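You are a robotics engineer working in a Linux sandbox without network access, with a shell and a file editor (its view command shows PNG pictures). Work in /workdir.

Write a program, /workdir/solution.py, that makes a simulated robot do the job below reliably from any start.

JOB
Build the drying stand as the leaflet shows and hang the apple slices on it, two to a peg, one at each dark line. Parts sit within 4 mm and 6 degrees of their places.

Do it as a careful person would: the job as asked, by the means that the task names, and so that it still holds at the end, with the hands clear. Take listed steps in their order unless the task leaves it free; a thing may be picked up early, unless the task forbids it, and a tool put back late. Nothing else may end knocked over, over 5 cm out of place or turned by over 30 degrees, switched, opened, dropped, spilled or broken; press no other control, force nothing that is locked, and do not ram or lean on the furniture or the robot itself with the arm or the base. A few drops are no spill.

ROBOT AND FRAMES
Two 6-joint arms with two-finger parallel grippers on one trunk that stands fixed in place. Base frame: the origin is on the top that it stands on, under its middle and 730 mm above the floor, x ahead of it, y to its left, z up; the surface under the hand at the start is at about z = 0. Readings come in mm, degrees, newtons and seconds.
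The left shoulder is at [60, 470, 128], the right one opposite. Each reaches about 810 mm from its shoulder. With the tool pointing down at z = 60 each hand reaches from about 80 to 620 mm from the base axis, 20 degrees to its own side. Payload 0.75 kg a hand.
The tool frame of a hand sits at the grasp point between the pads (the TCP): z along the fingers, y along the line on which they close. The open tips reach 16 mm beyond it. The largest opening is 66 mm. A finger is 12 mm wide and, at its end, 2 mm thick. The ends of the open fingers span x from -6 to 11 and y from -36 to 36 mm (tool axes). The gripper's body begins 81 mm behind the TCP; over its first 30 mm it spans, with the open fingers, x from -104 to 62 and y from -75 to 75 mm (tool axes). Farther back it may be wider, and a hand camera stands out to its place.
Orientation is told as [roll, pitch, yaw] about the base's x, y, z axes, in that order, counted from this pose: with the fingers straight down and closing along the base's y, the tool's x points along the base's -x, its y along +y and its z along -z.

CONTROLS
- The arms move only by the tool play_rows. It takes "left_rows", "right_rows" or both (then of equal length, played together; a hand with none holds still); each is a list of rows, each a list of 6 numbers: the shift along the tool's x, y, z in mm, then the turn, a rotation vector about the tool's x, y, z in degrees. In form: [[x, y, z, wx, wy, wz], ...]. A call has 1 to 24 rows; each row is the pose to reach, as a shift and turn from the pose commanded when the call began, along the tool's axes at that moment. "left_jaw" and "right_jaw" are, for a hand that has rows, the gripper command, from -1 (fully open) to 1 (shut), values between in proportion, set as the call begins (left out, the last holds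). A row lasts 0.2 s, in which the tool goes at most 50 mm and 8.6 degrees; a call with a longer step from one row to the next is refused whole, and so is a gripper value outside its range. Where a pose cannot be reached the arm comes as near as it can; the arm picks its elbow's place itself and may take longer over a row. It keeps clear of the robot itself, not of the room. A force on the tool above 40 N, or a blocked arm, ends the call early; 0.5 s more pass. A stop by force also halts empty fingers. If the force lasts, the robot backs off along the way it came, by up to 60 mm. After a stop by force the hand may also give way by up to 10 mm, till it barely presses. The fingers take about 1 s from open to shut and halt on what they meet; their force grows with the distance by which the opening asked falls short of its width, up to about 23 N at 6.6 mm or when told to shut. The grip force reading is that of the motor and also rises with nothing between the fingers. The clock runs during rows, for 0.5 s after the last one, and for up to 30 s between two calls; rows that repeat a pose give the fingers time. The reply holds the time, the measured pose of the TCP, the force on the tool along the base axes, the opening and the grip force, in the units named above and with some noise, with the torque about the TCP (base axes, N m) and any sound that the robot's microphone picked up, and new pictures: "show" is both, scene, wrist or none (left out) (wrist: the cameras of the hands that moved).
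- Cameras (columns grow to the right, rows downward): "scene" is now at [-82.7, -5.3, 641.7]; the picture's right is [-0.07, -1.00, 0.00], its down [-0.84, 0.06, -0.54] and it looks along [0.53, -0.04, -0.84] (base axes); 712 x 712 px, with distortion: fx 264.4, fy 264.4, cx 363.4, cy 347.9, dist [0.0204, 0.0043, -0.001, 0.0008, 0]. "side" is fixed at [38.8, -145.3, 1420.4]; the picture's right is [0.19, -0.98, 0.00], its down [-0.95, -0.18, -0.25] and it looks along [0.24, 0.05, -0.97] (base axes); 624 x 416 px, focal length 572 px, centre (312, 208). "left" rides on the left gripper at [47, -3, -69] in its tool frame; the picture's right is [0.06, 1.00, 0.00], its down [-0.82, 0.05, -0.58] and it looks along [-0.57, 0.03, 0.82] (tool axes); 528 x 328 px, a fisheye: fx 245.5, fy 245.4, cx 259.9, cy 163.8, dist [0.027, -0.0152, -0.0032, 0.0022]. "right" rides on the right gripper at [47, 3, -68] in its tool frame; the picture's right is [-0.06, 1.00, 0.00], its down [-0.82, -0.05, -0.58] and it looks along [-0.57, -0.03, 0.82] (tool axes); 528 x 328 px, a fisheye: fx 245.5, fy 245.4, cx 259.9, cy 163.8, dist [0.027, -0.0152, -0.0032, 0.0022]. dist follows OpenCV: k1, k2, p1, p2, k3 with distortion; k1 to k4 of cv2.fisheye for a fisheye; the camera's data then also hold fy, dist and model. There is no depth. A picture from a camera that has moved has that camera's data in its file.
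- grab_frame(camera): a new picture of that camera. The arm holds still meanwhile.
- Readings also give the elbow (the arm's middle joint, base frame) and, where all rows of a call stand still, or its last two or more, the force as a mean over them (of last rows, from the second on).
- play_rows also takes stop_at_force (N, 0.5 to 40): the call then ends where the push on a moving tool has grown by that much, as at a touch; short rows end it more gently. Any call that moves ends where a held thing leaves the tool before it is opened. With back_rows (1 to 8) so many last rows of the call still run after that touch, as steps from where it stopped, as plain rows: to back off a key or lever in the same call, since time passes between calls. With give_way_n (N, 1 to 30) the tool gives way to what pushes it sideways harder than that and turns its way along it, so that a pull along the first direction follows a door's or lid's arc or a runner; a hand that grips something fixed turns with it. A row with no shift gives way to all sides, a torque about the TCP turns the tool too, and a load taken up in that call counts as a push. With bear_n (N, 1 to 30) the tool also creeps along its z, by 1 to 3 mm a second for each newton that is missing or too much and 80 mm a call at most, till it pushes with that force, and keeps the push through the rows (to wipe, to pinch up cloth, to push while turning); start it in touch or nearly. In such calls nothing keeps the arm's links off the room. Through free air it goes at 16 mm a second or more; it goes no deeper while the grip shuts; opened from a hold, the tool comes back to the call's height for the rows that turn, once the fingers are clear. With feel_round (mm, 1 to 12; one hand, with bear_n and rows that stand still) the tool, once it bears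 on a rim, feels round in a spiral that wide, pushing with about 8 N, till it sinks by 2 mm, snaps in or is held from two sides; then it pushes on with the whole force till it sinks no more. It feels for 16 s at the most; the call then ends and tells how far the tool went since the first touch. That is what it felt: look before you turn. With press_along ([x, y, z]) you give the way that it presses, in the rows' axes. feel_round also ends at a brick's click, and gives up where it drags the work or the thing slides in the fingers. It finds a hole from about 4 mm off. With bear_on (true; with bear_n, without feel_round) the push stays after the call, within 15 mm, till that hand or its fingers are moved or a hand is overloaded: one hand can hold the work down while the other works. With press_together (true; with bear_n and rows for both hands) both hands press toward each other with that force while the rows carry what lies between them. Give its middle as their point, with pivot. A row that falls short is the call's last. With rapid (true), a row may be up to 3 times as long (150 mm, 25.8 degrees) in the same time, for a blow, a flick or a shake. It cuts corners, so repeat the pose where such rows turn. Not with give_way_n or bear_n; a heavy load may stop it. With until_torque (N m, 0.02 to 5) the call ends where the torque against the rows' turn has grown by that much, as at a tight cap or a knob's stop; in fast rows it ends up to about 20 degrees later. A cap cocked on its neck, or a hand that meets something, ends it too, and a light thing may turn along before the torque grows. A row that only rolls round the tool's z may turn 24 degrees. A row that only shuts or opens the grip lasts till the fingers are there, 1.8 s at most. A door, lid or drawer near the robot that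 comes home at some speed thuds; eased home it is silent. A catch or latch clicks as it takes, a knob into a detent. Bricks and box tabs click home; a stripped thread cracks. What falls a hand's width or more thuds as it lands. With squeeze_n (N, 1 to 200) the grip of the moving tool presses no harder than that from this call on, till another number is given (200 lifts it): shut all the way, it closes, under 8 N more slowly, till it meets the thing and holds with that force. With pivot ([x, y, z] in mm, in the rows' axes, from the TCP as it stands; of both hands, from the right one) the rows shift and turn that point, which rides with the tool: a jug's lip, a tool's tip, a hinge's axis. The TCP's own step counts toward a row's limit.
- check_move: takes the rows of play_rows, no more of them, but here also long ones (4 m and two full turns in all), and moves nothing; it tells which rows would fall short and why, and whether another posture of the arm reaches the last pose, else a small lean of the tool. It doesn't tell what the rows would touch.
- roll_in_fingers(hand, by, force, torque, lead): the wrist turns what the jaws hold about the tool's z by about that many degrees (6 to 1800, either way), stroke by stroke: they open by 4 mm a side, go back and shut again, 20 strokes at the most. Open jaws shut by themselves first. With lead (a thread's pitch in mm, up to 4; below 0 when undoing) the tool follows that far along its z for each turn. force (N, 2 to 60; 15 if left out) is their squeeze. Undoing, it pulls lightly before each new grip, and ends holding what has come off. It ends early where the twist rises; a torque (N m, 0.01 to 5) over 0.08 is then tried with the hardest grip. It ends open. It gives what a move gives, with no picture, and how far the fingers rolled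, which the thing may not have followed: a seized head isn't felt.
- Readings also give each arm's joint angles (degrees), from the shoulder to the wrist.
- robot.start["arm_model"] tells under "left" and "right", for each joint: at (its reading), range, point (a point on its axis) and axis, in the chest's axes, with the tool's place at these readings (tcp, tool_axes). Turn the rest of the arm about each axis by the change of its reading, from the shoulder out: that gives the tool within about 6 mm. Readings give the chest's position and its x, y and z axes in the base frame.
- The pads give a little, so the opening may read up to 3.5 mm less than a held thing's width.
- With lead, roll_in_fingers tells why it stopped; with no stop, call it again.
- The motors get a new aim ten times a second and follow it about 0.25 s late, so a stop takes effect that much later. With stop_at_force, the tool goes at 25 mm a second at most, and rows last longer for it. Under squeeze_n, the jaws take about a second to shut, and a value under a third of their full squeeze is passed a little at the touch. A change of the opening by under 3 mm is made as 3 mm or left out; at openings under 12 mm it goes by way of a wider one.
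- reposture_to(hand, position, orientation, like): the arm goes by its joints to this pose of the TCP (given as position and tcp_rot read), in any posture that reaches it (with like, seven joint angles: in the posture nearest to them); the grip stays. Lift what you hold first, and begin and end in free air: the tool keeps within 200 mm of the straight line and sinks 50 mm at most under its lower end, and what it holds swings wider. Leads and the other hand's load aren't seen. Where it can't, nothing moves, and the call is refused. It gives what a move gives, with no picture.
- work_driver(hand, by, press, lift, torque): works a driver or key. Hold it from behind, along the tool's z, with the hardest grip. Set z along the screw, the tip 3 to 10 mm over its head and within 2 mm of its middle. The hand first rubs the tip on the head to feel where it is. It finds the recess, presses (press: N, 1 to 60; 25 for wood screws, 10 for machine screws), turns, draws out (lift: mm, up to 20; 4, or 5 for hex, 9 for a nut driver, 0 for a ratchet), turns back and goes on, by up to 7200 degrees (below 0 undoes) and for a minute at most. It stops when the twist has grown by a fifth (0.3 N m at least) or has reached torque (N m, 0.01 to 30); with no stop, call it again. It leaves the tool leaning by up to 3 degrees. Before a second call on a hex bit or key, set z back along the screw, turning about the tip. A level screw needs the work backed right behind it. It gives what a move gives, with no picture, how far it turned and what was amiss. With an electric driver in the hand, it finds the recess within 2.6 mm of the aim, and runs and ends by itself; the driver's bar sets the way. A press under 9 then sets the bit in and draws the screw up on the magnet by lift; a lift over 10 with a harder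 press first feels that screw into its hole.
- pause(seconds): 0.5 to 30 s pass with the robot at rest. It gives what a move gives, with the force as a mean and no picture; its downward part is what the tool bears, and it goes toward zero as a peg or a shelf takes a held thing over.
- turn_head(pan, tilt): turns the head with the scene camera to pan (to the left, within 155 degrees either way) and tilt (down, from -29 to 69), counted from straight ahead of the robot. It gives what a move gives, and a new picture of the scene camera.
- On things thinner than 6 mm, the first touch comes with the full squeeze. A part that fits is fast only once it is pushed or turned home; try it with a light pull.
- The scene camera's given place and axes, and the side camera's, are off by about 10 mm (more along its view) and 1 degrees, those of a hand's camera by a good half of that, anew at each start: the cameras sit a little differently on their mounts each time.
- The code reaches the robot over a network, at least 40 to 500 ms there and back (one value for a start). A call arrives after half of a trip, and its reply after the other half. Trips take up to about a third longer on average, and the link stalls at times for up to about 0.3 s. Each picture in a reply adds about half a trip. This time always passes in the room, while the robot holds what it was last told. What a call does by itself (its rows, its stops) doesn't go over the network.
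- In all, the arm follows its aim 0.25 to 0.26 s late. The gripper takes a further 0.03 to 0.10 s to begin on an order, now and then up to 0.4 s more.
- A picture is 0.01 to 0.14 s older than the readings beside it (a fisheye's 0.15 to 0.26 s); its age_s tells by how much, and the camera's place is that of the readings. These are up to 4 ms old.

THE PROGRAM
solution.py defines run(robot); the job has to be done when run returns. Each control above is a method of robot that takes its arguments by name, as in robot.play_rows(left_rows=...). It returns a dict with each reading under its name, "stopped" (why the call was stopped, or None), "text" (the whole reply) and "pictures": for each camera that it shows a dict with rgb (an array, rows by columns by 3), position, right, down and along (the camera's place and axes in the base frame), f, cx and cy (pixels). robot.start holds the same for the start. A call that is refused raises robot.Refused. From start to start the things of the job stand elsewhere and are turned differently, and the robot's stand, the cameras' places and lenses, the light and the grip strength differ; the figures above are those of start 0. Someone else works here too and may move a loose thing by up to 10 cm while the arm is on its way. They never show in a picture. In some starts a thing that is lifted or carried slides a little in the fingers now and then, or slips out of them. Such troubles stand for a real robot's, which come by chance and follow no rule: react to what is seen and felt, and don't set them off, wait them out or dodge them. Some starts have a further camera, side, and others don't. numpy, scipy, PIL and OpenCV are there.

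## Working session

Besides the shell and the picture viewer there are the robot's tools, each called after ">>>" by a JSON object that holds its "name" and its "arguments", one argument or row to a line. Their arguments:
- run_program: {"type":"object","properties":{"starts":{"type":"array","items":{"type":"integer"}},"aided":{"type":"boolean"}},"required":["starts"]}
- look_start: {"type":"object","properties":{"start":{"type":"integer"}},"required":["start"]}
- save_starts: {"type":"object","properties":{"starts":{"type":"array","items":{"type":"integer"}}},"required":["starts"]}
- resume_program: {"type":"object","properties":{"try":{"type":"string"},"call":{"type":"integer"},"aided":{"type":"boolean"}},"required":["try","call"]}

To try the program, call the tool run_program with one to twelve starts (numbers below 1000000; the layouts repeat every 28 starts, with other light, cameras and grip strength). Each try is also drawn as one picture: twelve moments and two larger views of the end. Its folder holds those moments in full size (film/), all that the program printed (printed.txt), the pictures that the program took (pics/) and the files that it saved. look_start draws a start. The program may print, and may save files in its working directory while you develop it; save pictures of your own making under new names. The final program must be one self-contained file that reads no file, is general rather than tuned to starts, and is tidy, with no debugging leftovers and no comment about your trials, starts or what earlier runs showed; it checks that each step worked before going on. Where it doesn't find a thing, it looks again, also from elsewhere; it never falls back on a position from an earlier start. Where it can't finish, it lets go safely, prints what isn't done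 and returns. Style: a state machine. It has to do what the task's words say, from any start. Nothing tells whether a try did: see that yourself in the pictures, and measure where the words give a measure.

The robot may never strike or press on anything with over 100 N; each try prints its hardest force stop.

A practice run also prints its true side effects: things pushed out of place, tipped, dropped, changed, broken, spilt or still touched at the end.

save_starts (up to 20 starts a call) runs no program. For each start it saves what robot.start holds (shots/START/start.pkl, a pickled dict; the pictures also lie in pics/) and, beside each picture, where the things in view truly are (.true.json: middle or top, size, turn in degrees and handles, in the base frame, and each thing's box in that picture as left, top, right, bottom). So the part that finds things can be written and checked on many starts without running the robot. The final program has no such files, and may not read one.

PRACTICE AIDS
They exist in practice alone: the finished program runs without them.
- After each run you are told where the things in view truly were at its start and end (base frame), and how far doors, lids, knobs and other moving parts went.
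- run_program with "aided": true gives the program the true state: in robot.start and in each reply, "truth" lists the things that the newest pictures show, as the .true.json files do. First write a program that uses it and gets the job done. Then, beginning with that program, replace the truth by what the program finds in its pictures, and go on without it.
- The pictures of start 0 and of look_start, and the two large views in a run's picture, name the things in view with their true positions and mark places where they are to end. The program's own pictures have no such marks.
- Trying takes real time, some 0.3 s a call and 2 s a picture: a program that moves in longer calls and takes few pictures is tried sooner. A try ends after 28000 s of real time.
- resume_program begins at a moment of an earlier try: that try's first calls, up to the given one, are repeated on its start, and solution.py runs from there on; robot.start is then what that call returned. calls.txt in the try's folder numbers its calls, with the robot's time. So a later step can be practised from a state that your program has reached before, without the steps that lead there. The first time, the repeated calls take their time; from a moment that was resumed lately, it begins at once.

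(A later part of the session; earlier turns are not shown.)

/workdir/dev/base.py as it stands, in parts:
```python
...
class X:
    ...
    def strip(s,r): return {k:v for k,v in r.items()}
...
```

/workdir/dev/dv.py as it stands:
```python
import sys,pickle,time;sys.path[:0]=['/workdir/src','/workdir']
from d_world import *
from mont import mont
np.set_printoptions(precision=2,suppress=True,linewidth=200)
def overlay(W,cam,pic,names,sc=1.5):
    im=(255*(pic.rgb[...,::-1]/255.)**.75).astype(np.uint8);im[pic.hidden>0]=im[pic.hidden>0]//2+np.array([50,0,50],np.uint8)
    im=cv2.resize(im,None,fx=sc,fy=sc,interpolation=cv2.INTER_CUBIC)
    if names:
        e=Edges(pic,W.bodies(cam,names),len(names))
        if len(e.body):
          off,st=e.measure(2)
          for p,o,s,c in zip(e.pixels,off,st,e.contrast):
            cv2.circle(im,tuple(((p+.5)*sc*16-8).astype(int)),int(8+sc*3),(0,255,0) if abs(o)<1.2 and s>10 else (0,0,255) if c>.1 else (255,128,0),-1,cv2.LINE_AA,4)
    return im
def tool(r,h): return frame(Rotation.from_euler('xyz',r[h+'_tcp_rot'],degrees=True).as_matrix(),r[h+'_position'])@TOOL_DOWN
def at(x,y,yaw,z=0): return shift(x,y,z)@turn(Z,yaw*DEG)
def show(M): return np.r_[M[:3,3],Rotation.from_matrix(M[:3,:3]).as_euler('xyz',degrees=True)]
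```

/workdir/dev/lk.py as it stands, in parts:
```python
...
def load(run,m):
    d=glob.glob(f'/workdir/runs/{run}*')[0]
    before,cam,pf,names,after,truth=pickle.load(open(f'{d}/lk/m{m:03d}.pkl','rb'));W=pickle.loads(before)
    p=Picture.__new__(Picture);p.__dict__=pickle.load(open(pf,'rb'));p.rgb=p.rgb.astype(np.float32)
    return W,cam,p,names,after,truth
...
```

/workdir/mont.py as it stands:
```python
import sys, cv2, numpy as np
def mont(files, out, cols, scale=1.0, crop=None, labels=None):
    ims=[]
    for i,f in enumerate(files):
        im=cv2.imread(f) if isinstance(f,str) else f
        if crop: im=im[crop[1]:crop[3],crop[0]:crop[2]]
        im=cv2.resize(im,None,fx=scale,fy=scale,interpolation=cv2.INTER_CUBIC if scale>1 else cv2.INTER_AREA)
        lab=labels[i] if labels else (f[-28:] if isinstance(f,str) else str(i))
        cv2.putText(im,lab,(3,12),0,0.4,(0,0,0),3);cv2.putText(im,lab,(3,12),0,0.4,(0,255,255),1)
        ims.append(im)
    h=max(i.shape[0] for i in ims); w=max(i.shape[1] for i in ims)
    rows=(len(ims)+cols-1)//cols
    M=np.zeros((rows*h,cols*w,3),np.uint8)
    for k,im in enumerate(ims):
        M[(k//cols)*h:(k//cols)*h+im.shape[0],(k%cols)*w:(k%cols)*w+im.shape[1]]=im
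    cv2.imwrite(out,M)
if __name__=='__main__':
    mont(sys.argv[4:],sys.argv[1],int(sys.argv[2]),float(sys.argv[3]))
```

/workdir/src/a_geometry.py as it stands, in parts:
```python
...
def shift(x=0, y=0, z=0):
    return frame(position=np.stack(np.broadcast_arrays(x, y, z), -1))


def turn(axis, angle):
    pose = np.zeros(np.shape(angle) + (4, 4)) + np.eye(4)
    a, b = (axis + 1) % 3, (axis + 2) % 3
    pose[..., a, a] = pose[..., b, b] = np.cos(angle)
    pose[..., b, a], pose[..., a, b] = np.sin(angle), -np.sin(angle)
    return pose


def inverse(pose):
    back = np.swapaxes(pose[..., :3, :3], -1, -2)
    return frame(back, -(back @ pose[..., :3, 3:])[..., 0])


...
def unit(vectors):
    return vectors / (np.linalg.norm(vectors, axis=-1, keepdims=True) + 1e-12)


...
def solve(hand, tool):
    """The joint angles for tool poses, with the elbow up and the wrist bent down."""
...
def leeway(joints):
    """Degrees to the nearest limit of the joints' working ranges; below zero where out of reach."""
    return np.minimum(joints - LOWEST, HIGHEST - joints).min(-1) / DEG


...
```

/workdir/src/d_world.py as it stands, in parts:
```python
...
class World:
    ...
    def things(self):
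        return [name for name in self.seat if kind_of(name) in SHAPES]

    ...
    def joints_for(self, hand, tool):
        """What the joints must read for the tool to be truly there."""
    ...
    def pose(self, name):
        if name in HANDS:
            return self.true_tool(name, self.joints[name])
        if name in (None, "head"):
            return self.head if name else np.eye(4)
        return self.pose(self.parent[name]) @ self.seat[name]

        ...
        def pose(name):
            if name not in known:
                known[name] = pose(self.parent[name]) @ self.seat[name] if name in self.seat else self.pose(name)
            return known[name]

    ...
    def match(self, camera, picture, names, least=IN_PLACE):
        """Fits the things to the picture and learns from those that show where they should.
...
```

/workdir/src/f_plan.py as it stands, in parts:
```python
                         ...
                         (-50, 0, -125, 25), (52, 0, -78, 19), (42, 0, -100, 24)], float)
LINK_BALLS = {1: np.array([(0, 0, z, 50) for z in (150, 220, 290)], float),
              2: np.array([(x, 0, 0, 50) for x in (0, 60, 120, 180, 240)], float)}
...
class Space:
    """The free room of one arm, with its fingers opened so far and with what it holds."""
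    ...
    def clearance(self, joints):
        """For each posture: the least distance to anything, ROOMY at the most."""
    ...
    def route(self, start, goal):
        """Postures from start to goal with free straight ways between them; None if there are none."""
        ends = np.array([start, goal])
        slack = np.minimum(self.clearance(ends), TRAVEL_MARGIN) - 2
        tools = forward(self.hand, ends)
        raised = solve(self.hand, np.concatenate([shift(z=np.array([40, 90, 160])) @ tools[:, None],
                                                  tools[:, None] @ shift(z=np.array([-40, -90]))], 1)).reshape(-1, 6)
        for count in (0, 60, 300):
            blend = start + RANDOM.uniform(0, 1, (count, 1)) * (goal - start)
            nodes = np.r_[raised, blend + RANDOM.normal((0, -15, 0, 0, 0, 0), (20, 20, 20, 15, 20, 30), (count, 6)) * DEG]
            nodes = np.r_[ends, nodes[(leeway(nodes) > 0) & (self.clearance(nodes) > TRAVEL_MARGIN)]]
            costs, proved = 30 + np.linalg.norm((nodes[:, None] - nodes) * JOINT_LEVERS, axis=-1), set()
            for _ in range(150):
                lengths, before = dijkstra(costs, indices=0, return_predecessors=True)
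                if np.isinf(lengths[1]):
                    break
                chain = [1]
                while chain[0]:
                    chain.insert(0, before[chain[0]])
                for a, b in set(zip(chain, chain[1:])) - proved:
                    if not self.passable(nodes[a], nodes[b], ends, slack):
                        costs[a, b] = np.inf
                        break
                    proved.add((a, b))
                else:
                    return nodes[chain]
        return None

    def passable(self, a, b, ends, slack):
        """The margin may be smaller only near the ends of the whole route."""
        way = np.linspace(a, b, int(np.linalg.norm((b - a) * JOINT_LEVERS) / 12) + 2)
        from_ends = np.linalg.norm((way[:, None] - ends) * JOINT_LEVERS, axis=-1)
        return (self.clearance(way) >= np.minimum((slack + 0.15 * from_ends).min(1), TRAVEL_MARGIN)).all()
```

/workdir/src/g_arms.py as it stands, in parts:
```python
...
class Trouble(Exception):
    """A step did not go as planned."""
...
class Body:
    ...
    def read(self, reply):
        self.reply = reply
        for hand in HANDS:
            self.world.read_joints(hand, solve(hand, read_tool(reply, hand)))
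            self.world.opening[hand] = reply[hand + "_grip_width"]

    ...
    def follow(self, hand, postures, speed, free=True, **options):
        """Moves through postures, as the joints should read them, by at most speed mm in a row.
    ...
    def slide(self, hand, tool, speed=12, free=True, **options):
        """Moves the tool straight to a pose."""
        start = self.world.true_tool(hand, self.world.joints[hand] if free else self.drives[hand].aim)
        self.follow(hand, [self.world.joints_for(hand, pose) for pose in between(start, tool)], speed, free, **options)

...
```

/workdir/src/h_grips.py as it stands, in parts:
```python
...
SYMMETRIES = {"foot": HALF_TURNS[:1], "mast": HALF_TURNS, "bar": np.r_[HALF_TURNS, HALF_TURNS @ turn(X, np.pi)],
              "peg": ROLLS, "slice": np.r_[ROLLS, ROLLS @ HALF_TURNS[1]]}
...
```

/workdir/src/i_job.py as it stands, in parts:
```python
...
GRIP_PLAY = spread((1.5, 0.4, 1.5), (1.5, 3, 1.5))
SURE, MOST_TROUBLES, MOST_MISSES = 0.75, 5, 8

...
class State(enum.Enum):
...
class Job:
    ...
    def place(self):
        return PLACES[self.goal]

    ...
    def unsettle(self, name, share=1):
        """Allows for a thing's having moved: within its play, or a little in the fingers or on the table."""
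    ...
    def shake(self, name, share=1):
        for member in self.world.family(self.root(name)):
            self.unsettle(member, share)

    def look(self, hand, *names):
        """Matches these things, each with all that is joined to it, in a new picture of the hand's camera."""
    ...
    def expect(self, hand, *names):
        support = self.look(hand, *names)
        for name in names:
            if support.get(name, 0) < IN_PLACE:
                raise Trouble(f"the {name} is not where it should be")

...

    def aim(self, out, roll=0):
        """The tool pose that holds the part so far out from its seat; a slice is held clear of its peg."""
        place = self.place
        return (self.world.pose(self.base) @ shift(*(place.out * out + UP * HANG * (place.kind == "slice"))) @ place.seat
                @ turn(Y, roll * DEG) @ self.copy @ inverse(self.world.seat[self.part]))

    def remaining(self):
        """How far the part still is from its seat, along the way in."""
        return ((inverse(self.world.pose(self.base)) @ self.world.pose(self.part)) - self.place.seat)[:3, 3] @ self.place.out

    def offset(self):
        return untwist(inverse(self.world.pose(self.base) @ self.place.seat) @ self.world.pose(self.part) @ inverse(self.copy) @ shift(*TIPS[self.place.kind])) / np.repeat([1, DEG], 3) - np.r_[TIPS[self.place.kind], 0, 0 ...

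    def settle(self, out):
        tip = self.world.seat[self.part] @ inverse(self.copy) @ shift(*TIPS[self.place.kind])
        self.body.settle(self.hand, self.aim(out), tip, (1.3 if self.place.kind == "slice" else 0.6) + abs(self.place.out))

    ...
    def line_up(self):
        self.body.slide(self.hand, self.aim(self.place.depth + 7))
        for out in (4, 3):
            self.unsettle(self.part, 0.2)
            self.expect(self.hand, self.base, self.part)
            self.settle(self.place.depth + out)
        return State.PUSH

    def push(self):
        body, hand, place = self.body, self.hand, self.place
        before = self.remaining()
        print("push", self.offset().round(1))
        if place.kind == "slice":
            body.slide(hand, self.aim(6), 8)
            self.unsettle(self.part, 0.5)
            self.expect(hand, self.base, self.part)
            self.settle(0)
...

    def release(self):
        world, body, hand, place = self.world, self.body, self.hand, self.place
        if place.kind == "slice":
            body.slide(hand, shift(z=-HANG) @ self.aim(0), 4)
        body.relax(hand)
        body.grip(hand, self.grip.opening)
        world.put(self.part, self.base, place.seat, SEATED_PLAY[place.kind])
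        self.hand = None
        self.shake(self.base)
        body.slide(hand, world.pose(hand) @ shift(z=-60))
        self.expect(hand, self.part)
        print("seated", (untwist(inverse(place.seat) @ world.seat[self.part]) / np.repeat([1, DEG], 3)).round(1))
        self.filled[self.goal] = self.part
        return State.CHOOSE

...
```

```bash
cd /workdir; for r in runs/017_*; do echo $r; grep -v -E "^ +(m|c)[0-9]+ |^==" $r/log.txt | cut -c1-140; done
```

```text
runs/017_start12
push [-0.2 -0.  37.2  0.1  0.1  0. ]
     [-0.1  0.1 24.4  0.2  0.1  0.1] [0.8, 2.3, 1.5]
push [-0.1  0.1 24.4  0.2  0.1  0.1]
     [-0.5  0.3 -1.2  0.2  0.2  0. ] [-1.1, 0.3, 2.3]
seated [ 0.1  0.1 -0.8  0.1 -0.2  0.3]
push [ 0.3  0.2 33.1  0.1 -0.1 -0.1]
     [ 0.5  0.1 20.3  0.1  0.2  0.1] [0.0, 0.7, 1.2]
push [ 0.5  0.1 20.3  0.1  0.2  0.1]
     [ 0.4  0.3 -0.3  0.4  0.7  0.1] [2.1, 1.0, 10.6]
seated [-0.2  0.2  0.1 -0.2  0.5  0.6]
trial mode 0 pre [0.4 0.4] e [ 0.8 -0.1] post [  0.4 -15.9  -0.4   0.    0.4   1.2] IN
trial mode 1 pre [0.3 0.4] e [0.7 0.5] post [  0.2 -18.7   0.2  -0.2  -0.2   3.1] stuck
trial mode 2 pre [-0.2 -0.4] e [-0.6  0.5] post [  0.3 -15.8   0.4   0.1  -2.2   1.1] IN
trial mode 3 pre [ 0.  -0.5] e [0.7 0.4] post [  0.4 -16.5  -0.   -0.   -0.1   1.2] IN
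trial mode 0 pre [0.5 0.3] e [-0.  -0.8] post [  0.8 -20.7  -0.6   0.    0.1   3.2] stuck
trial mode 1 pre [-0.1  0.3] e [ 0.4 -0.7] post [  0.4 -13.5  -0.1   0.1   0.4   0.2] IN
trial mode 2 pre [-0.1  0.1] e [-0.3  0.8] post [  0.4 -20.1   0.7   0.4  -1.9   2.2] stuck
trial mode 3 pre [-0.1  0.6] e [ 0.7 -0.4] post [  0.4 -13.9  -0.2  -0.    0.5   0.4] IN
trial mode 0 pre [-0.5  0.1] e [-0.8 -0.1] post [ -0.5 -19.9  -0.4  -0.1   0.1   3.1] stuck
trial mode 1 pre [-0.5  0. ] e [ 0.4 -0.7] post [  0.5 -20.2  -0.3   0.5   0.2   1.8] stuck
trial mode 2 pre [ 0. -0.] e [-0.3 -0.7] post [  0.5 -12.1   0.2  -0.1  -1.   -0.5] IN
trial mode 3 pre [-0.3 -0. ] e [-0.1 -0.8] post [  0.6 -20.   -0.4  -0.1   1.1   1.4] stuck
trial mode 0 pre [-0.5  0.1] e [0.5 0.6] post [  0.5 -20.1  -0.1   0.3   0.2   1.3] stuck
trial mode 1 pre [-0.2 -0.5] e [ 0.7 -0.3] post [  0.7 -20.1  -0.4   0.8   0.    0.8] stuck
trial mode 2 pre [-0.1 -0.3] e [0.8 0.2] post [ -0.  -12.3   0.3   0.4  -1.8  -0.8] IN
trial mode 3 pre [-0.2  0.4] e [-0.7 -0.3] post [ -0.1 -20.9  -1.1  -0.3  -0.2   3. ] stuck
trial mode 0 pre [-0.2 -0.4] e [-0.  -0.8] post [ -0.2 -15.1  -0.3  -0.1   0.1   0.8] IN
trial mode 1 pre [-0.4 -0. ] e [-0.8 -0.2] post [  0.3 -17.6  -0.5  -0.    0.1   1.5] IN
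trial mode 2 pre [ 0.1 -0.2] e [ 0.6 -0.5] post [  0.4 -17.6   0.2   0.5  -1.6   1.8] IN
trial mode 3 pre [0.4 0.5] e [0.3 0.7] post [  0.5 -20.1   0.3   0.3  -0.4   2.9] stuck
trial mode 0 pre [-0.4  0.5] e [-0.4  0.7] post [  0.2 -13.5   0.3   0.1  -0.4  -0.1] IN
trial mode 1 pre [0.1 0.2] e [-0.4  0.7] post [  0.9 -20.9   0.8  -0.1  -0.4   2.6] stuck
trial mode 2 pre [-0.1 -0.1] e [ 0.2 -0.8] post [  0.3 -15.1   0.3  -0.4  -0.8   0.7] IN
trial mode 3 pre [-0.5 -0.1] e [-0.3  0.8] post [ -0.1 -21.4   0.6   0.1   0.    2.9] stuck
runs/017_start3
push [-0.3 -0.1 34.6 -0.4  0.1  0.1]
     [ 1.6  0.4 30.   0.2 -0.4 -0.2] [4.7, 5.8, 1.8]
push [ 0.1  0.1 36.7  0.  -0.  -0. ]
     [ 0.9  0.1 26.9  0.   0.3 -0.3] [6.3, 6.9, 1.5]
push [ 0.9  0.1 26.9  0.   0.3 -0.3]
     [ 1.5  0.2  0.7  0.  -0.3 -0.1] [7.5, 5.6, 0.8]
seated [ 0.1  0.  -1.1 -0.   0.7  0.1]
push [-0.1 -0.3 32.6 -0.1 -0.1 -0. ]
     [ 0.2  0.5 21.   0.2 -0.3  0. ] [0.8, -0.2, 1.6]
push [ 0.2  0.5 21.   0.2 -0.3  0. ]
     [-0.4  0.2  0.7  0.5 -1.1  0.1] [-1.0, 0.2, 4.6]
seated [ 0.2  0.1  0.3 -0.9 -0.4  0.4]
trial mode 0 pre [0.3 0.2] e [0.3 0.7] post [  0.7 -15.3   0.3  -0.9   0.3  -0.5] IN
trial mode 1 pre [-0.2  0.3] e [0.8 0.2] post [  1.  -20.1  -0.3  -0.6   0.   -3.1] stuck
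trial mode 2 pre [-0.  -0.1] e [-0.5 -0.6] post [  0.6 -13.7   0.3   0.2   1.4   0.6] IN
trial mode 3 pre [0.1 0.2] e [0.8 0.3] post [  0.9 -21.3  -0.9  -0.8  -0.1  -3.2] stuck
trial mode 0 pre [-0.4  0.3] e [-0.1  0.8] post [  0.7 -13.9   0.1  -1.1   0.3  -0.1] IN
trial mode 1 pre [ 0.1 -0.4] e [-0.6 -0.5] post [ -0.2 -20.2  -0.5  -0.8  -0.2  -2.9] stuck
trial mode 2 pre [ 0.5 -0.1] e [ 0.1 -0.8] post [  0.7 -14.2   0.3  -0.3   1.   -0. ] IN
trial mode 3 pre [-0.6  0.1] e [ 0.4 -0.7] post [  0.5 -23.3  -1.9  -0.2   0.1  -3.1] stuck
trial mode 0 pre [-0.1 -0.6] e [-0.7 -0.4] post [ -0.  -12.5  -0.1  -0.8  -0.2   0.4] IN
trial mode 1 pre [0.2 0.5] e [-0.2  0.8] post [  0.8 -17.6   0.4  -1.    0.4  -1.3] IN
trial mode 2 pre [-0.1 -0.3] e [-0.8  0.2] post [  0.3 -21.2   1.4  -0.6   1.8  -2.5] stuck
trial mode 3 pre [0.1 0. ] e [ 0.8 -0.2] post [  0.7 -13.2  -0.3  -1.   -0.2   0.2] IN
trial mode 0 pre [ 0.1 -0.2] e [ 0.8 -0. ] post [  0.4 -15.8   0.1  -0.9   0.1  -0.9] IN
trial mode 1 pre [0.1 0.1] e [-0.4  0.7] post [  0.1 -16.   -0.2  -0.7  -0.3  -0.3] IN
trial mode 2 pre [-0.1  0.6] e [0.7 0.3] post [  2.  -21.8   1.6  -0.1   1.5  -3.6] stuck
trial mode 3 pre [-0.5 -0.7] e [0.8 0.2] post [  1.5 -21.6  -0.7  -0.6  -0.4  -2. ] stuck
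trial mode 0 pre [-0.3 -0.4] e [-0.5  0.6] post [  0.9 -20.3  -0.6  -0.6   0.1  -0.8] stuck
trial mode 1 pre [0.3 0.1] e [ 0.2 -0.8] post [  1.6 -22.2  -5.9   0.1   0.4  -1. ] stuck
trial mode 2 pre [0.  0.2] e [0.1 0.8] post [  0.5 -11.7   0.2  -0.5   1.8   1. ] IN
trial mode 3 pre [-0.6 -0.2] e [-0.4  0.7] post [  0.5 -20.3  -0.2  -1.1   0.2  -2.9] stuck
trial mode 0 pre [ 0.2 -0.7] e [-0.7 -0.4] post [ -0.  -16.2  -0.3  -1.   -0.3  -1. ] IN
trial mode 1 pre [0.3 0.2] e [-0.5 -0.6] post [  0.1 -21.5  -1.1  -0.9  -0.   -3.3] stuck
trial mode 2 pre [0.1 0.9] e [ 0.7 -0.4] post [  3.1 -22.2   2.1  -0.5   0.6  -1.6] stuck
trial mode 3 pre [-0.1 -0.3] e [-0.6 -0.6] post [  0.1 -12.2  -0.4  -1.2  -0.4   0.4] IN
```

```bash
cd /workdir; cat > dev/exp_peg.py <<'E'
import hook,numpy as np,i_job as J
from i_job import *
def trials(job):
    P=hook.P;body=job.body;hand=job.hand;pl=job.place;rng=np.random.default_rng(int(job.body.robot.clock*10))
    for k in range(21):
        mode=k%3;job.line_up();o0=job.offset()
        a=rng.uniform(0,6.28);e=np.array([np.cos(a),0,np.sin(a)])*1.0
        B=job.world.pose(job.base);A={r:job.aim(pl.depth-16,r) for r in(0,12,-12)}
        def T(roll=0,d=0*e): return B@shift(*(e+d))@inverse(B)@A[roll]
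        def see():
            job.shake(job.base);job.unsettle(job.part,.3);job.look(hand,job.base,job.part);return job.offset()
        body.slide(hand,T(),4,False);o1=see();txt=''
        if job.remaining()>pl.depth-5:
            if mode==0:
                for r in(12,-12,0): body.slide(hand,T(r),12,False)
            elif mode==1:
                s=np.linspace(0,1,25)[1:];body.follow(hand,[job.world.joints_for(hand,T(0,1.5*min(1,5*x,5*(1-x))*np.array([np.cos(x*4*np.pi),0,np.sin(x*4*np.pi)]))) for x in s],2,False)
            else:
                d=-unit(o1[:3]*(1,0,1))*1.5;body.slide(hand,T(0,d),4,False)
            o2=see();txt='mode %d %s %s'%(mode,o2[:3].round(1),'IN' if job.remaining()<pl.depth-5 else 'stuck')
        P('trial',(o0[[0,2]]+e[[0,2]]).round(1),'first',o1[[0,1,2,5]].round(1),txt)
        body.slide(hand,job.aim(pl.depth+14),8,False);job.shake(job.base);job.look(hand,job.base,job.part)
def stop(job):
    if job.state==State.LINE_UP and job.place.kind=='peg': trials(job);return True
E
```

```text
(no output)
```

>>> {"name": "run_program", "arguments": {
  "starts": [4,13]
}}

```text
start 4: the program ran to its end; ended at 124 s after 54 calls; force stops 0; side effects: gr mast is still touched; picture: runs/018_start4/film.png
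truly, at the start (base frame, mm): drying stand foot middle [467.0, -132.0, 29.0], turned -2.0 degrees; forked mast middle [226.0, 223.0, 73.0], turned -19.0 degrees; cross bar middle [159.0, -98.0, 15.0], turned 71.0 degrees; drying peg middle [321.0, 165.0, 27.0], turned -86.0 degrees; cored apple slice middle [358.0, -296.0, 38.0], turned -94.0 degrees; cored apple slice middle [353.0, -376.0, 38.0], turned -94.0 degrees; drying peg middle [323.0, 122.0, 27.0], turned -86.0 degrees; cored apple slice middle [402.0, -299.0, 38.0], turned -94.0 degrees; cored apple slice middle [397.0, -379.0, 38.0], turned -94.0 degrees; drying peg middle [326.0, 81.0, 27.0], turned -86.0 degrees; cored apple slice middle [446.0, -302.0, 38.0], turned -94.0 degrees; cored apple slice middle [441.0, -382.0, 38.0], turned -94.0 degrees; drying peg middle [329.0, 39.0, 27.0], turned -86.0 degrees; cored apple slice middle [490.0, -305.0, 38.0], turned -94.0 degrees; cored apple slice middle [485.0, -385.0, 38.0], turned -94.0 degrees; peg rest middle [315.0, 101.0, 14.0], turned -86.0 degrees
truly, at the end (base frame, mm): drying stand foot middle [467.0, -132.0, 29.0], turned -2.0 degrees; forked mast middle [335.0, 472.0, 301.0], turned -180.0 degrees; cross bar middle [159.0, -98.0, 15.0], turned 71.0 degrees; drying peg middle [321.0, 165.0, 27.0], turned -86.0 degrees; cored apple slice middle [358.0, -296.0, 38.0], turned -94.0 degrees; cored apple slice middle [353.0, -376.0, 38.0], turned -94.0 degrees; drying peg middle [323.0, 122.0, 27.0], turned -86.0 degrees; cored apple slice middle [402.0, -299.0, 38.0], turned -94.0 degrees; cored apple slice middle [397.0, -379.0, 38.0], turned -94.0 degrees; drying peg middle [326.0, 81.0, 27.0], turned -86.0 degrees; cored apple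 slice middle [446.0, -302.0, 38.0], turned -94.0 degrees; cored apple slice middle [441.0, -382.0, 38.0], turned -94.0 degrees; drying peg middle [329.0, 39.0, 27.0], turned -86.0 degrees; cored apple slice middle [490.0, -305.0, 38.0], turned -94.0 degrees; cored apple slice middle [485.0, -385.0, 38.0], turned -94.0 degrees; slice rack middle [422.0, -341.0, 12.0], turned -94.0 degrees
end DONE 0 calls 54 real 137

start 13: the program ran to its end; ended at 802 s after 413 calls; force stops 0; side effects: gr peg is still touched; picture: runs/018_start13/film.png
truly, at the start (base frame, mm): drying stand foot middle [353.0, -129.0, 29.0], turned 86.0 degrees; forked mast middle [253.0, 102.0, 73.0], turned 168.0 degrees; cross bar middle [111.0, 2.0, 15.0], turned 99.0 degrees; drying peg middle [427.0, 217.0, 27.0], turned -105.0 degrees; cored apple slice middle [283.0, -485.0, 38.0], turned -58.0 degrees; cored apple slice middle [326.0, -552.0, 38.0], turned -58.0 degrees; drying peg middle [416.0, 175.0, 27.0], turned -105.0 degrees; cored apple slice middle [320.0, -461.0, 38.0], turned -58.0 degrees; cored apple slice middle [363.0, -528.0, 38.0], turned -58.0 degrees; drying peg middle [405.0, 136.0, 27.0], turned -105.0 degrees; cored apple slice middle [358.0, -437.0, 38.0], turned -58.0 degrees; cored apple slice middle [400.0, -505.0, 38.0], turned -58.0 degrees; drying peg middle [394.0, 96.0, 27.0], turned -105.0 degrees; cored apple slice middle [395.0, -414.0, 38.0], turned -58.0 degrees; cored apple slice middle [438.0, -481.0, 38.0], turned -58.0 degrees; slice rack middle [360.0, -483.0, 12.0], turned -58.0 degrees
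truly, at the end (base frame, mm): drying stand foot middle [353.0, -129.0, 29.0], turned 86.0 degrees; forked mast middle [299.0, -125.0, 97.0], turned 87.0 degrees; cross bar middle [299.0, -125.0, 154.0], turned 89.0 degrees; drying peg middle [427.0, 219.0, 27.0], turned -105.0 degrees; cored apple slice middle [283.0, -485.0, 38.0], turned -58.0 degrees; cored apple slice middle [326.0, -552.0, 38.0], turned -58.0 degrees; drying peg middle [416.0, 177.0, 27.0], turned -105.0 degrees; cored apple slice middle [320.0, -461.0, 38.0], turned -58.0 degrees; cored apple slice middle [363.0, -528.0, 38.0], turned -58.0 degrees; drying peg middle [405.0, 138.0, 27.0], turned -105.0 degrees; cored apple slice middle [358.0, -437.0, 38.0], turned -58.0 degrees; cored apple slice middle [400.0, -505.0, 38.0], turned -58.0 degrees; drying peg middle [393.0, -3.0, 158.0], turned 89.0 degrees; cored apple slice middle [395.0, -414.0, 38.0], turned -58.0 degrees; cored apple slice middle [438.0, -481.0, 38.0], turned -58.0 degrees; peg rest middle [401.0, 160.0, 14.0], turned -105.0 degrees
end LINE_UP 2 calls 413 real 938
```

```bash
cd /workdir; for r in runs/018_*; do echo $r; grep -v -E "^ +(m|c)[0-9]+ |^==" $r/log.txt | cut -c1-140; done
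```

```text
runs/018_start13
push [ 0.2  0.1 36.6 -0.2 -0.3 -0.2]
     [-1.2  0.6 30.1  0.4  0.5 -0.1] [-0.7, 0.9, 4.7]
push [-0.2  0.  35.5  0.3  0.3  0.4]
     [-1.5  0.1 24.9 -0.2  0.6 -0.4] [0.5, 1.4, 2.1]
push [-1.5  0.1 24.9 -0.2  0.6 -0.4]
     [ 0.2  0.1  0.4 -0.3 -0.6 -0.3] [0.8, -0.6, 1.2]
seated [ 0.1  0.1 -1.  -0.1 -0.2 -0.5]
push [ 0.2  0.2 33.1  0.1 -0.1 -0.2]
     [ 0.3 -0.1 20.2 -0.1  0.6  0.3] [-0.2, 0.6, 1.9]
push [ 0.3 -0.1 20.2 -0.1  0.6  0.3]
     [-0.4 -0.5  0.5 -0.4 -1.  -0.2] [-0.6, 0.4, 6.2]
seated [ 0.2 -0.2 -0.1 -0.3  0.1  0.1]
trial [0.2 1. ] first [ 0.7 -9.1  0.9 -0.6] 
trial [-0.2  0.8] first [  0.3 -11.6   0.7  -2. ] 
trial [ 1.2 -1.3] first [ 0.6 -8.7  0.7 -1.1] 
trial [-0.1 -0.8] first [  0.2 -17.9   0.   -4.4] mode 0 [  0.5 -14.8   0.6] IN
trial [-1.1 -0.5] first [  0.2 -17.9   0.2  -4.5] mode 1 [  0.5 -14.5   0.5] IN
trial [0.9 0.3] first [  0.4 -11.5   0.7  -2.4] 
trial [ 1.1 -0.2] first [  0.7 -10.4   0.6  -1.7] 
trial [ 1.  -0.3] first [  0.9 -19.6   0.4  -4.4] mode 1 [  0.8 -14.6   0.5] IN
trial [-0.5 -0.9] first [ 0.3 -8.6  0.5 -0.7] 
trial [0.3 0.5] first [ 0.4 -8.2  1.  -0.7] 
trial [-0.  -0.9] first [  0.3 -12.7   0.2  -2.4] 
trial [-0.3  1.2] first [ 0.2 -8.4  0.9 -0.6] 
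trial [-0.9  0.8] first [ 0.2 -8.7  0.7 -0.9] 
trial [ 0.9 -0.7] first [  0.7 -10.4   0.3  -1.6] 
trial [ 0.1 -0.5] first [  0.1 -19.6   0.2  -5.3] mode 2 [  0.2 -18.7   0.1] stuck
trial [-0.9 -0.4] first [  0.2 -17.8   0.   -3.6] mode 0 [  0.5 -12.4   0.4] IN
trial [-0.5  0.1] first [  0.4 -12.1   0.7  -2.6] 
trial [-0.8  0.3] first [ -0.8 -20.9   1.3  -4.3] mode 2 [ -0.6 -20.7   1.3] stuck
trial [-0.8 -0.5] first [ 0.  -8.6  0.6  0.6] 
trial [0.9 0.9] first [  0.1 -12.4   0.1  -2. ] 
trial [-0.2  0.6] first [ -0.3 -20.4   1.   -5.1] mode 2 [ -0.2 -20.1   0.5] stuck
runs/018_start4
the left arm finds no free way
the left arm finds no free way
the left arm finds no free way
the left arm finds no free way
the left arm finds no free way
Not done: socket, fork, hole 1, inner line of peg 1, outer line of peg 1, hole 2, inner line of peg 2, outer line of peg 2, hole 3, inner li
```

```bash
cd /workdir
grep "==" runs/018_start4/log.txt | sed -n 5,10p; ls runs/018_start4/ck | sed -n 5,10p; cat > dev/ck.py <<'E'
from dv import *
import glob,i_job as J
from i_job import *
def ck(run,tag):
    f=sorted(glob.glob(f'/workdir/runs/{run}*/ck/*{tag}*'))[0];return pickle.load(open(f,'rb'))[1]
def who(sp,q):
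    out=[];B=sp.bodies
    for b in B:
        sp.bodies=[b];out.append(round(float(sp.clearance(q[None])[0]),1))
    sp.bodies=B;return out
E
cd dev; python - <<'E'
from ck import *
j=ck('018_start4','BRING');W=j.world;j.copy=SYMMETRIES['mast'][j.plan.copy];T=j.aim(53);print(j.plan.cost,show(T@TOOL_DOWN),show(W.pose('left')@TOOL_DOWN))
sp=Space(W,'left',W.opening['left']);a,b=solve('left',W.pose('left')),solve('left',T);print(a/DEG,b/DEG,leeway(b),sp.clearance(np.array([a,b])),W.things(),who(sp,b),who(sp,a),show(W.pose('leaflet')))
print(sp.clearance(np.linspace(a,b,25)))
E
```

```text
== c22 t58 real49 PICK mast socket None
== c35 t84 real73 DECIDE mast socket left
== c35 t84 real73 BRING mast socket left
== c35 t84 real75 RECOVER mast socket left
== c41 t102 real97 SURVEY mast socket left
== c42 t102 real99 CHOOSE mast socket left
0022_PICK_57.9.pkl
0035_BRING_83.7.pkl
0035_DECIDE_83.7.pkl
0035_RECOVER_83.7.pkl
0041_SURVEY_102.3.pkl
0042_BRING_102.3.pkl
5.519813876979155 [ 461.49  -81.64  202.87    2.29   74.87 -179.89] [217.51 222.17 171.84   0.42  74.87 161.27]
[-97.62 -16.78 150.79  86.77  71.32  47.95] [-69.01  56.44  31.51  72.81  68.19  97.9 ] 7.50819264457523 [40.   12.09] ['leaflet', 'foot', 'rack', 'slice0', 'slice1', 'slice2', 'slice3', 'slice4', 'slice5', 'slice6', 'slice7', 'rest', 'peg0', 'peg1', 'peg2', 'peg3', 'bar', 'mast'] [40.0, 17.1, 40.0, 40.0, 40.0, 40.0, 40.0, 40.0, 40.0, 40.0, 40.0, 40.0, 40.0, 40.0, 40.0, 40.0, 40.0, 12.1, 40.0, 40.0, 40.0] [40.0, 40.0, 40.0, 40.0, 40.0, 40.0, 40.0, 40.0, 40.0, 40.0, 40.0, 40.0, 40.0, 40.0, 40.0, 40.0, 40.0, 40.0, 40.0, 40.0, 40.0] [574.13 232.46   0.     0.     0.   -83.36]
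[40.   40.   35.45 36.63 40.   40.   40.   40.   40.   34.93 35.7  40.   40.   40.   40.   39.23 35.54 31.98 28.56 25.3  22.22 19.33 16.66 14.23 12.09]
```

```bash
cd /workdir; python - <<'E'
p='src/f_plan.py';s=open(p).read()
s=s.replace("for z in (150, 220, 290)","for z in (215, 290)")
s=s.replace("for count in (0, 60, 300):","for count, widening in ((0, 0.15), (60, 0.15), (300, 0.1), (300, 0.02)):")
s=s.replace("ends, slack):\n                        costs","ends, slack, widening):\n                        costs")
s=s.replace("def passable(self, a, b, ends, slack):","def passable(self, a, b, ends, slack, widening):").replace("slack + 0.15 * from_ends","slack + widening * from_ends")
open(p,'w').write(s)
p='src/i_job.py';s=open(p).read()
a=s.index("    def push(self):");b=s.index("    def release(self):")
s=s[:a]+'''    def gauge(self):
        """Looks how far out the part still is after it has touched its place."""
        self.shake(self.base)
        self.unsettle(self.part, 0.3)
        self.expect(self.hand, self.base, self.part)
        print("    ", self.offset().round(1), self.body.reply[self.hand + "_wrist_force"])
        return self.remaining()

    def wiggle(self, tool):
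        """Circles the pushed part about the way in, and twists a peg, to free it from the rim."""
        world, seat = self.world, self.world.seat[self.part] @ inverse(self.copy)
        across, postures = np.cross(self.place.out, (1, 0, 0)), []
        for phase in np.linspace(0, 4 * np.pi, 25):
            size = min(phase, 4 * np.pi - phase, 2) / 2
            sway = (shift(*1.5 * size * (np.cos(phase) * across + (np.sin(phase), 0, 0)))
                    @ turn(Y, 10 * DEG * np.sin(phase / 2) * (self.place.kind == "peg")))
            postures.append(world.joints_for(self.hand, tool @ seat @ sway @ inverse(seat)))
        self.body.follow(self.hand, postures, 12 if self.place.kind == "peg" else 2, False)

    def push(self):
        body, hand, place = self.body, self.hand, self.place
        before = self.remaining()
        print("push", self.offset().round(1))
        if place.kind == "slice":
            body.slide(hand, self.aim(6), 8)
            self.gauge()
            self.settle(0)
            return State.RELEASE
        goal = max(before - (19 if place.kind == "peg" else 13), -3)
        tool = self.aim(goal)
        body.slide(hand, tool, 4, False)
        after = self.gauge()
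        if after > max(goal + 4, HOME):
            self.wiggle(tool)
            after = self.gauge()
        if after < HOME:
            return State.RELEASE
        if after < min(before - 1, place.depth - 5):
            return State.PUSH
        if after < 8:
            return State.RELEASE
        self.misses += 1
        body.slide(hand, self.aim(place.depth + 14), 8, False)
        if self.misses > MOST_MISSES:
            raise Trouble(f"the {self.part} doesn't go into the {self.goal}")
        self.gauge()
        return State.LINE_UP

'''+s[b:]
s=s.replace("SURE, MOST_TROUBLES","HOME = 1.2\nSURE, MOST_TROUBLES")
s=s.replace("def aim(self, out, roll=0):","def aim(self, out):").replace("@ turn(Y, roll * DEG) @ self.copy","@ self.copy")
open(p,'w').write(s)
E
cat > solution.py <<'E'
import sys; sys.path.insert(0,'/workdir/dev'); import hook
def run(robot): hook.run(robot)
E
cat > dev/sm.py <<'E'
"""terse summary of a run's log"""
import sys,glob,re
for d in sorted(sum((glob.glob(f'/workdir/runs/{a}*') for a in sys.argv[1:]),[])):
    print('#',d.split('/')[-1]);line='';lastm=''
    for l in open(d+'/log.txt'):
        l=l.rstrip()
        if l.startswith('=='):
            w=l.split();st=w[4]
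            if st=='PICK': print(line);line=f'{w[1]} {w[5]}>'+''.join(x[0] if not x.isdigit() else x for x in w[6:-1] if x not in('line','of','peg'))+' '
            elif st=='DECIDE': line+=w[-1][0].upper()
            elif st in('HAND_OVER','LINE_UP','PUSH','RECOVER','SURVEY','SEEK','SHIFT','INSPECT','GIVE_UP'): line+={'HAND_OVER':'>','LINE_UP':' l','PUSH':'p'}.get(st,' '+st)
        elif re.match(r' +m\d+ ',l): lastm=l.strip()
        elif re.match(r' +c\d+ |push',l): pass
        elif l.startswith('     ['):
            v=[float(x) for x in l[l.index('[')+1:l.index(']')].split()];line+='%.0f,'%(v[2] if 'mast' in line or 'bar' in line else -v[1])
        elif l.startswith('seated'): line+=' '+re.sub(r' +',' ',l[7:])
        else: line+='\n   !! '+l[:150]+(' <'+lastm[:110]+'>' if 'should be' in l else '')+'\n   '
    print(line)
E
```

```text
(no output)
```

>>> {"name": "run_program", "arguments": {
  "starts": [4,12,1]
}}

```text
start 4: the program ran to its end; ended at 285 s after 114 calls; force stops 0; side effects: gr cross bar is still touched; picture: runs/019_start4/film.png
truly, at the start (base frame, mm): drying stand foot middle [467.0, -132.0, 29.0], turned -2.0 degrees; forked mast middle [226.0, 223.0, 73.0], turned -19.0 degrees; cross bar middle [159.0, -98.0, 15.0], turned 71.0 degrees; drying peg middle [321.0, 165.0, 27.0], turned -86.0 degrees; cored apple slice middle [358.0, -296.0, 38.0], turned -94.0 degrees; cored apple slice middle [353.0, -376.0, 38.0], turned -94.0 degrees; drying peg middle [323.0, 122.0, 27.0], turned -86.0 degrees; cored apple slice middle [402.0, -299.0, 38.0], turned -94.0 degrees; cored apple slice middle [397.0, -379.0, 38.0], turned -94.0 degrees; drying peg middle [326.0, 81.0, 27.0], turned -86.0 degrees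; cored apple slice middle [446.0, -302.0, 38.0], turned -94.0 degrees; cored apple slice middle [441.0, -382.0, 38.0], turned -94.0 degrees; drying peg middle [329.0, 39.0, 27.0], turned -86.0 degrees; cored apple slice middle [490.0, -305.0, 38.0], turned -94.0 degrees; cored apple slice middle [485.0, -385.0, 38.0], turned -94.0 degrees; peg rest middle [315.0, 101.0, 14.0], turned -86.0 degrees
truly, at the end (base frame, mm): drying stand foot middle [467.0, -132.0, 29.0], turned -2.0 degrees; forked mast middle [470.0, -77.0, 97.0], turned -3.0 degrees; cross bar middle [472.0, -75.0, 203.0], turned 177.0 degrees; drying peg middle [321.0, 165.0, 27.0], turned -86.0 degrees; cored apple slice middle [358.0, -296.0, 38.0], turned -94.0 degrees; cored apple slice middle [353.0, -376.0, 38.0], turned -94.0 degrees; drying peg middle [323.0, 122.0, 27.0], turned -86.0 degrees; cored apple slice middle [402.0, -299.0, 38.0], turned -94.0 degrees; cored apple slice middle [397.0, -379.0, 38.0], turned -94.0 degrees; drying peg middle [326.0, 81.0, 27.0], turned -86.0 degrees; cored apple slice middle [446.0, -302.0, 38.0], turned -94.0 degrees; cored apple slice middle [441.0, -382.0, 38.0], turned -94.0 degrees; drying peg middle [329.0, 39.0, 27.0], turned -86.0 degrees; cored apple slice middle [490.0, -305.0, 38.0], turned -94.0 degrees; cored apple slice middle [485.0, -385.0, 38.0], turned -94.0 degrees; peg rest middle [315.0, 101.0, 14.0], turned -86.0 degrees
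end DONE 1 calls 114 real 304

start 12: the program ran to its end; ended at 898 s after 459 calls; force stops 0; side effects: none; picture: runs/019_start12/film.png
truly, at the start (base frame, mm): drying stand foot middle [315.0, -176.0, 29.0], turned -88.0 degrees; forked mast middle [129.0, -4.0, 73.0], turned 40.0 degrees; cross bar middle [46.0, -124.0, 15.0], turned -164.0 degrees; drying peg middle [366.0, 171.0, 27.0], turned -96.0 degrees; cored apple slice middle [232.0, -400.0, 38.0], turned -105.0 degrees; cored apple slice middle [212.0, -477.0, 38.0], turned -105.0 degrees; drying peg middle [361.0, 127.0, 27.0], turned -96.0 degrees; cored apple slice middle [275.0, -411.0, 38.0], turned -105.0 degrees; cored apple slice middle [254.0, -488.0, 38.0], turned -105.0 degrees; drying peg middle [357.0, 87.0, 27.0], turned -96.0 degrees; cored apple slice middle [317.0, -423.0, 38.0], turned -105.0 degrees; cored apple slice middle [296.0, -500.0, 38.0], turned -105.0 degrees; drying peg middle [353.0, 45.0, 27.0], turned -96.0 degrees; cored apple slice middle [360.0, -434.0, 38.0], turned -105.0 degrees; cored apple slice middle [339.0, -511.0, 38.0], turned -105.0 degrees; peg rest middle [349.0, 108.0, 14.0], turned -96.0 degrees
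truly, at the end (base frame, mm): drying stand foot middle [318.0, -177.0, 29.0], turned -86.0 degrees; forked mast middle [372.0, -173.0, 97.0], turned 94.0 degrees; cross bar middle [372.0, -171.0, 155.0], turned -86.0 degrees; drying peg middle [323.0, -297.0, 159.0], turned -92.0 degrees; cored apple slice middle [352.0, -127.0, 144.0], turned 104.0 degrees; cored apple slice middle [322.0, -47.0, 137.0], turned -87.0 degrees; drying peg middle [317.0, -218.0, 153.0], turned -91.0 degrees; cored apple slice middle [335.0, -127.0, 143.0], turned 104.0 degrees; cored apple slice middle [344.0, -127.0, 144.0], turned -12.0 degrees; drying peg middle [312.0, -129.0, 147.0], turned -91.0 degrees; cored apple slice middle [330.0, -217.0, 148.0], turned -88.0 degrees; cored apple slice middle [322.0, -127.0, 142.0], turned 105.0 degrees; drying peg middle [305.0, -48.0, 142.0], turned -92.0 degrees; cored apple slice middle [360.0, -434.0, 38.0], turned -105.0 degrees; cored apple slice middle [339.0, -511.0, 38.0], turned -105.0 degrees; slice rack middle [286.0, -456.0, 12.0], turned -105.0 degrees
end DONE 8 calls 459 real 1076

start 1: the program ran to its end; ended at 402 s after 184 calls; force stops 1, the hardest at 40 N; side effects: none; picture: runs/019_start1/film.png
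truly, at the start (base frame, mm): drying stand foot middle [461.0, -122.0, 29.0], turned -97.0 degrees; forked mast middle [141.0, 21.0, 73.0], turned 158.0 degrees; cross bar middle [267.0, -101.0, 15.0], turned 112.0 degrees; drying peg middle [445.0, 216.0, 27.0], turned -116.0 degrees; cored apple slice middle [299.0, -366.0, 38.0], turned -102.0 degrees; cored apple slice middle [283.0, -444.0, 38.0], turned -102.0 degrees; drying peg middle [426.0, 177.0, 27.0], turned -116.0 degrees; cored apple slice middle [342.0, -375.0, 38.0], turned -102.0 degrees; cored apple slice middle [326.0, -453.0, 38.0], turned -102.0 degrees; drying peg middle [408.0, 140.0, 27.0], turned -116.0 degrees; cored apple slice middle [385.0, -384.0, 38.0], turned -102.0 degrees; cored apple slice middle [369.0, -462.0, 38.0], turned -102.0 degrees; drying peg middle [390.0, 103.0, 27.0], turned -116.0 degrees; cored apple slice middle [428.0, -393.0, 38.0], turned -102.0 degrees; cored apple slice middle [412.0, -471.0, 38.0], turned -102.0 degrees; peg rest middle [408.0, 163.0, 14.0], turned -116.0 degrees
truly, at the end (base frame, mm): drying stand foot middle [463.0, 219.0, 50.0], turned -4.0 degrees; forked mast middle [357.0, 442.0, 18.0], turned -63.0 degrees; cross bar middle [417.0, 282.0, 68.0], turned 97.0 degrees; drying peg middle [405.0, 302.0, 32.0], turned -129.0 degrees; cored apple slice middle [299.0, -366.0, 38.0], turned -102.0 degrees; cored apple slice middle [283.0, -444.0, 38.0], turned -102.0 degrees; drying peg middle [352.0, 293.0, 27.0], turned -129.0 degrees; cored apple slice middle [342.0, -375.0, 38.0], turned -102.0 degrees; cored apple slice middle [326.0, -453.0, 38.0], turned -102.0 degrees; drying peg middle [511.0, 298.0, 6.0], turned 85.0 degrees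; cored apple slice middle [385.0, -384.0, 38.0], turned -102.0 degrees; cored apple slice middle [369.0, -462.0, 38.0], turned -102.0 degrees; drying peg middle [287.0, 60.0, 6.0], turned 159.0 degrees; cored apple slice middle [428.0, -393.0, 38.0], turned -102.0 degrees; cored apple slice middle [412.0, -471.0, 38.0], turned -102.0 degrees; slice rack middle [355.0, -418.0, 12.0], turned -102.0 degrees
end DONE 3 calls 184 real 486
```

```bash
cd /workdir; python dev/sm.py 019
```

```text
# 019_start1
 SURVEY
c22 mast>s R lp30,21,p6,p-1, [-0. -0.1 -1.2 0.1 -0.1 0.3]
c56 bar>f R lp19,p7,p2,2,p3,3, [-0. 0. 0.3 0.1 0. 0.4]
c95 peg3>h1 L lp14,12,p0, [ 0.1 -0.3 0. 1.4 -0. 0.9]
c128 peg2>h2 L lp20,4,p4,
   !! the left arm can't reach there
    RECOVER
   !! the left arm was stopped: stopped in row 13 (left hand): the force on the tool passed its limit at 40 N (the readings are from after the stop); the co
    RECOVER SURVEYL
   !! the bar is not where it should be <m144 c169 l p2:0.56>
    RECOVER SURVEYL
   !! the bar is not where it should be <m157 c178 l p2:0.00>
    RECOVER SURVEY
   !! no hand can bring the peg1 to the hole 4
    GIVE_UP
   !! Not done: inner line of peg 1, outer line of peg 1, hole 2, inner line of peg 2, outer line of peg 2, hole 3, inner line of peg 3, outer line of peg 3
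   
# 019_start12
 SURVEY
c24 mast>s 
   !! the right arm was stopped: stopped in row 9 (right hand): the held thing left the tool; the commanded pose is now the measured one
    RECOVER SURVEY
c45 mast>s R lp23,p10,p-2, [-0. 0.1 -0.8 0.1 0.2 0.3]
c78 bar>f R lp19,p7,p2,3,p3,3, [ 0.4 -0.3 0.4 0.4 0.4 0.3]
c120 peg3>h1 L lp20,11,p0, [ 0. -0.3 0. 1.3 -0. 1.3]
c158 peg2>h2 L lp20,6,p0, [ 0.2 -0.4 0.2 1.8 -0. 0.7]
c189 peg1>h3 R lp20,9,p0, [-0.2 -0.4 0. 1.5 -0. -2.2]
c227 peg0>h4 R lp22,12,p0, [-0.2 -0.4 0. 1. -0. -1.8]
c264 slice4>i1 R lp7, [ 0.3 -0.2 -0.2 0. -0. -1.3]
c295 slice0>i2 R lp7,
   !! the slice0 is not where it should be <m220 c323 r foot:0.85 mast:0.83 bar:0.98 p2:0.98 s0:0.28 p3:0.68 s4:0.85>
    RECOVER SURVEY
c329 slice5>i2 R lp8,
   !! the slice5 is not where it should be <m249 c356 r foot:0.79 bar:0.96 p0:0.93 p1:0.97 p2:0.04 s0:0.00 s5:0.22 s4:0.68>
    RECOVER SURVEY
c362 slice1>i2 R lp7,
   !! the slice1 is not where it should be <m271 c391 r foot:0.80 mast:0.88 bar:0.90 p2:0.96 s0:0.00 s1:0.53 s5:0.80 p3:0.72 s4:0.78>
    RECOVER SURVEY
c397 slice6>i2 R lp6, [-0.3 1. 0. 0.2 0. -0.8]
c428 slice2>i3 R lp9,
   !! the slice2 is not where it should be <m311 c459 r foot:0.90 mast:0.95 bar:0.91 p0:0.98 p1:0.76 s2:0.00 p2:0.93 s0:0.63 s1:0.89 s5:0.01 s6:0.55>
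    GIVE_UP
   !! Not done: outer line of peg 1, outer line of peg 2, inner line of peg 3, outer line of peg 3, inner line of peg 4, outer line of peg 4
   
# 019_start4
 SURVEY
c23 mast>s L lp24,p18,15,p4,p-1, [ 0.1 -0. -1.1 -0.1 0.2 -0.6]
c61 bar>f R
   !! the mast is not where it should be <m100 c78 r bar:0.96>
    RECOVER SURVEYR
   !! the mast is not where it should be <m107 c87 r bar:0.90>
    RECOVER SURVEYR
   !! the mast is not where it should be <m114 c96 r bar:0.96>
    RECOVER SURVEYR
   !! the mast is not where it should be <m121 c105 r bar:0.96>
    RECOVER SURVEYR
   !! the mast is not where it should be <m128 c114 r bar:0.94>
    GIVE_UP
   !! Not done: fork, hole 1, inner line of peg 1, outer line of peg 1, hole 2, inner line of peg 2, outer line of peg 2, hole 3, inner line of peg 3, outer
   
```

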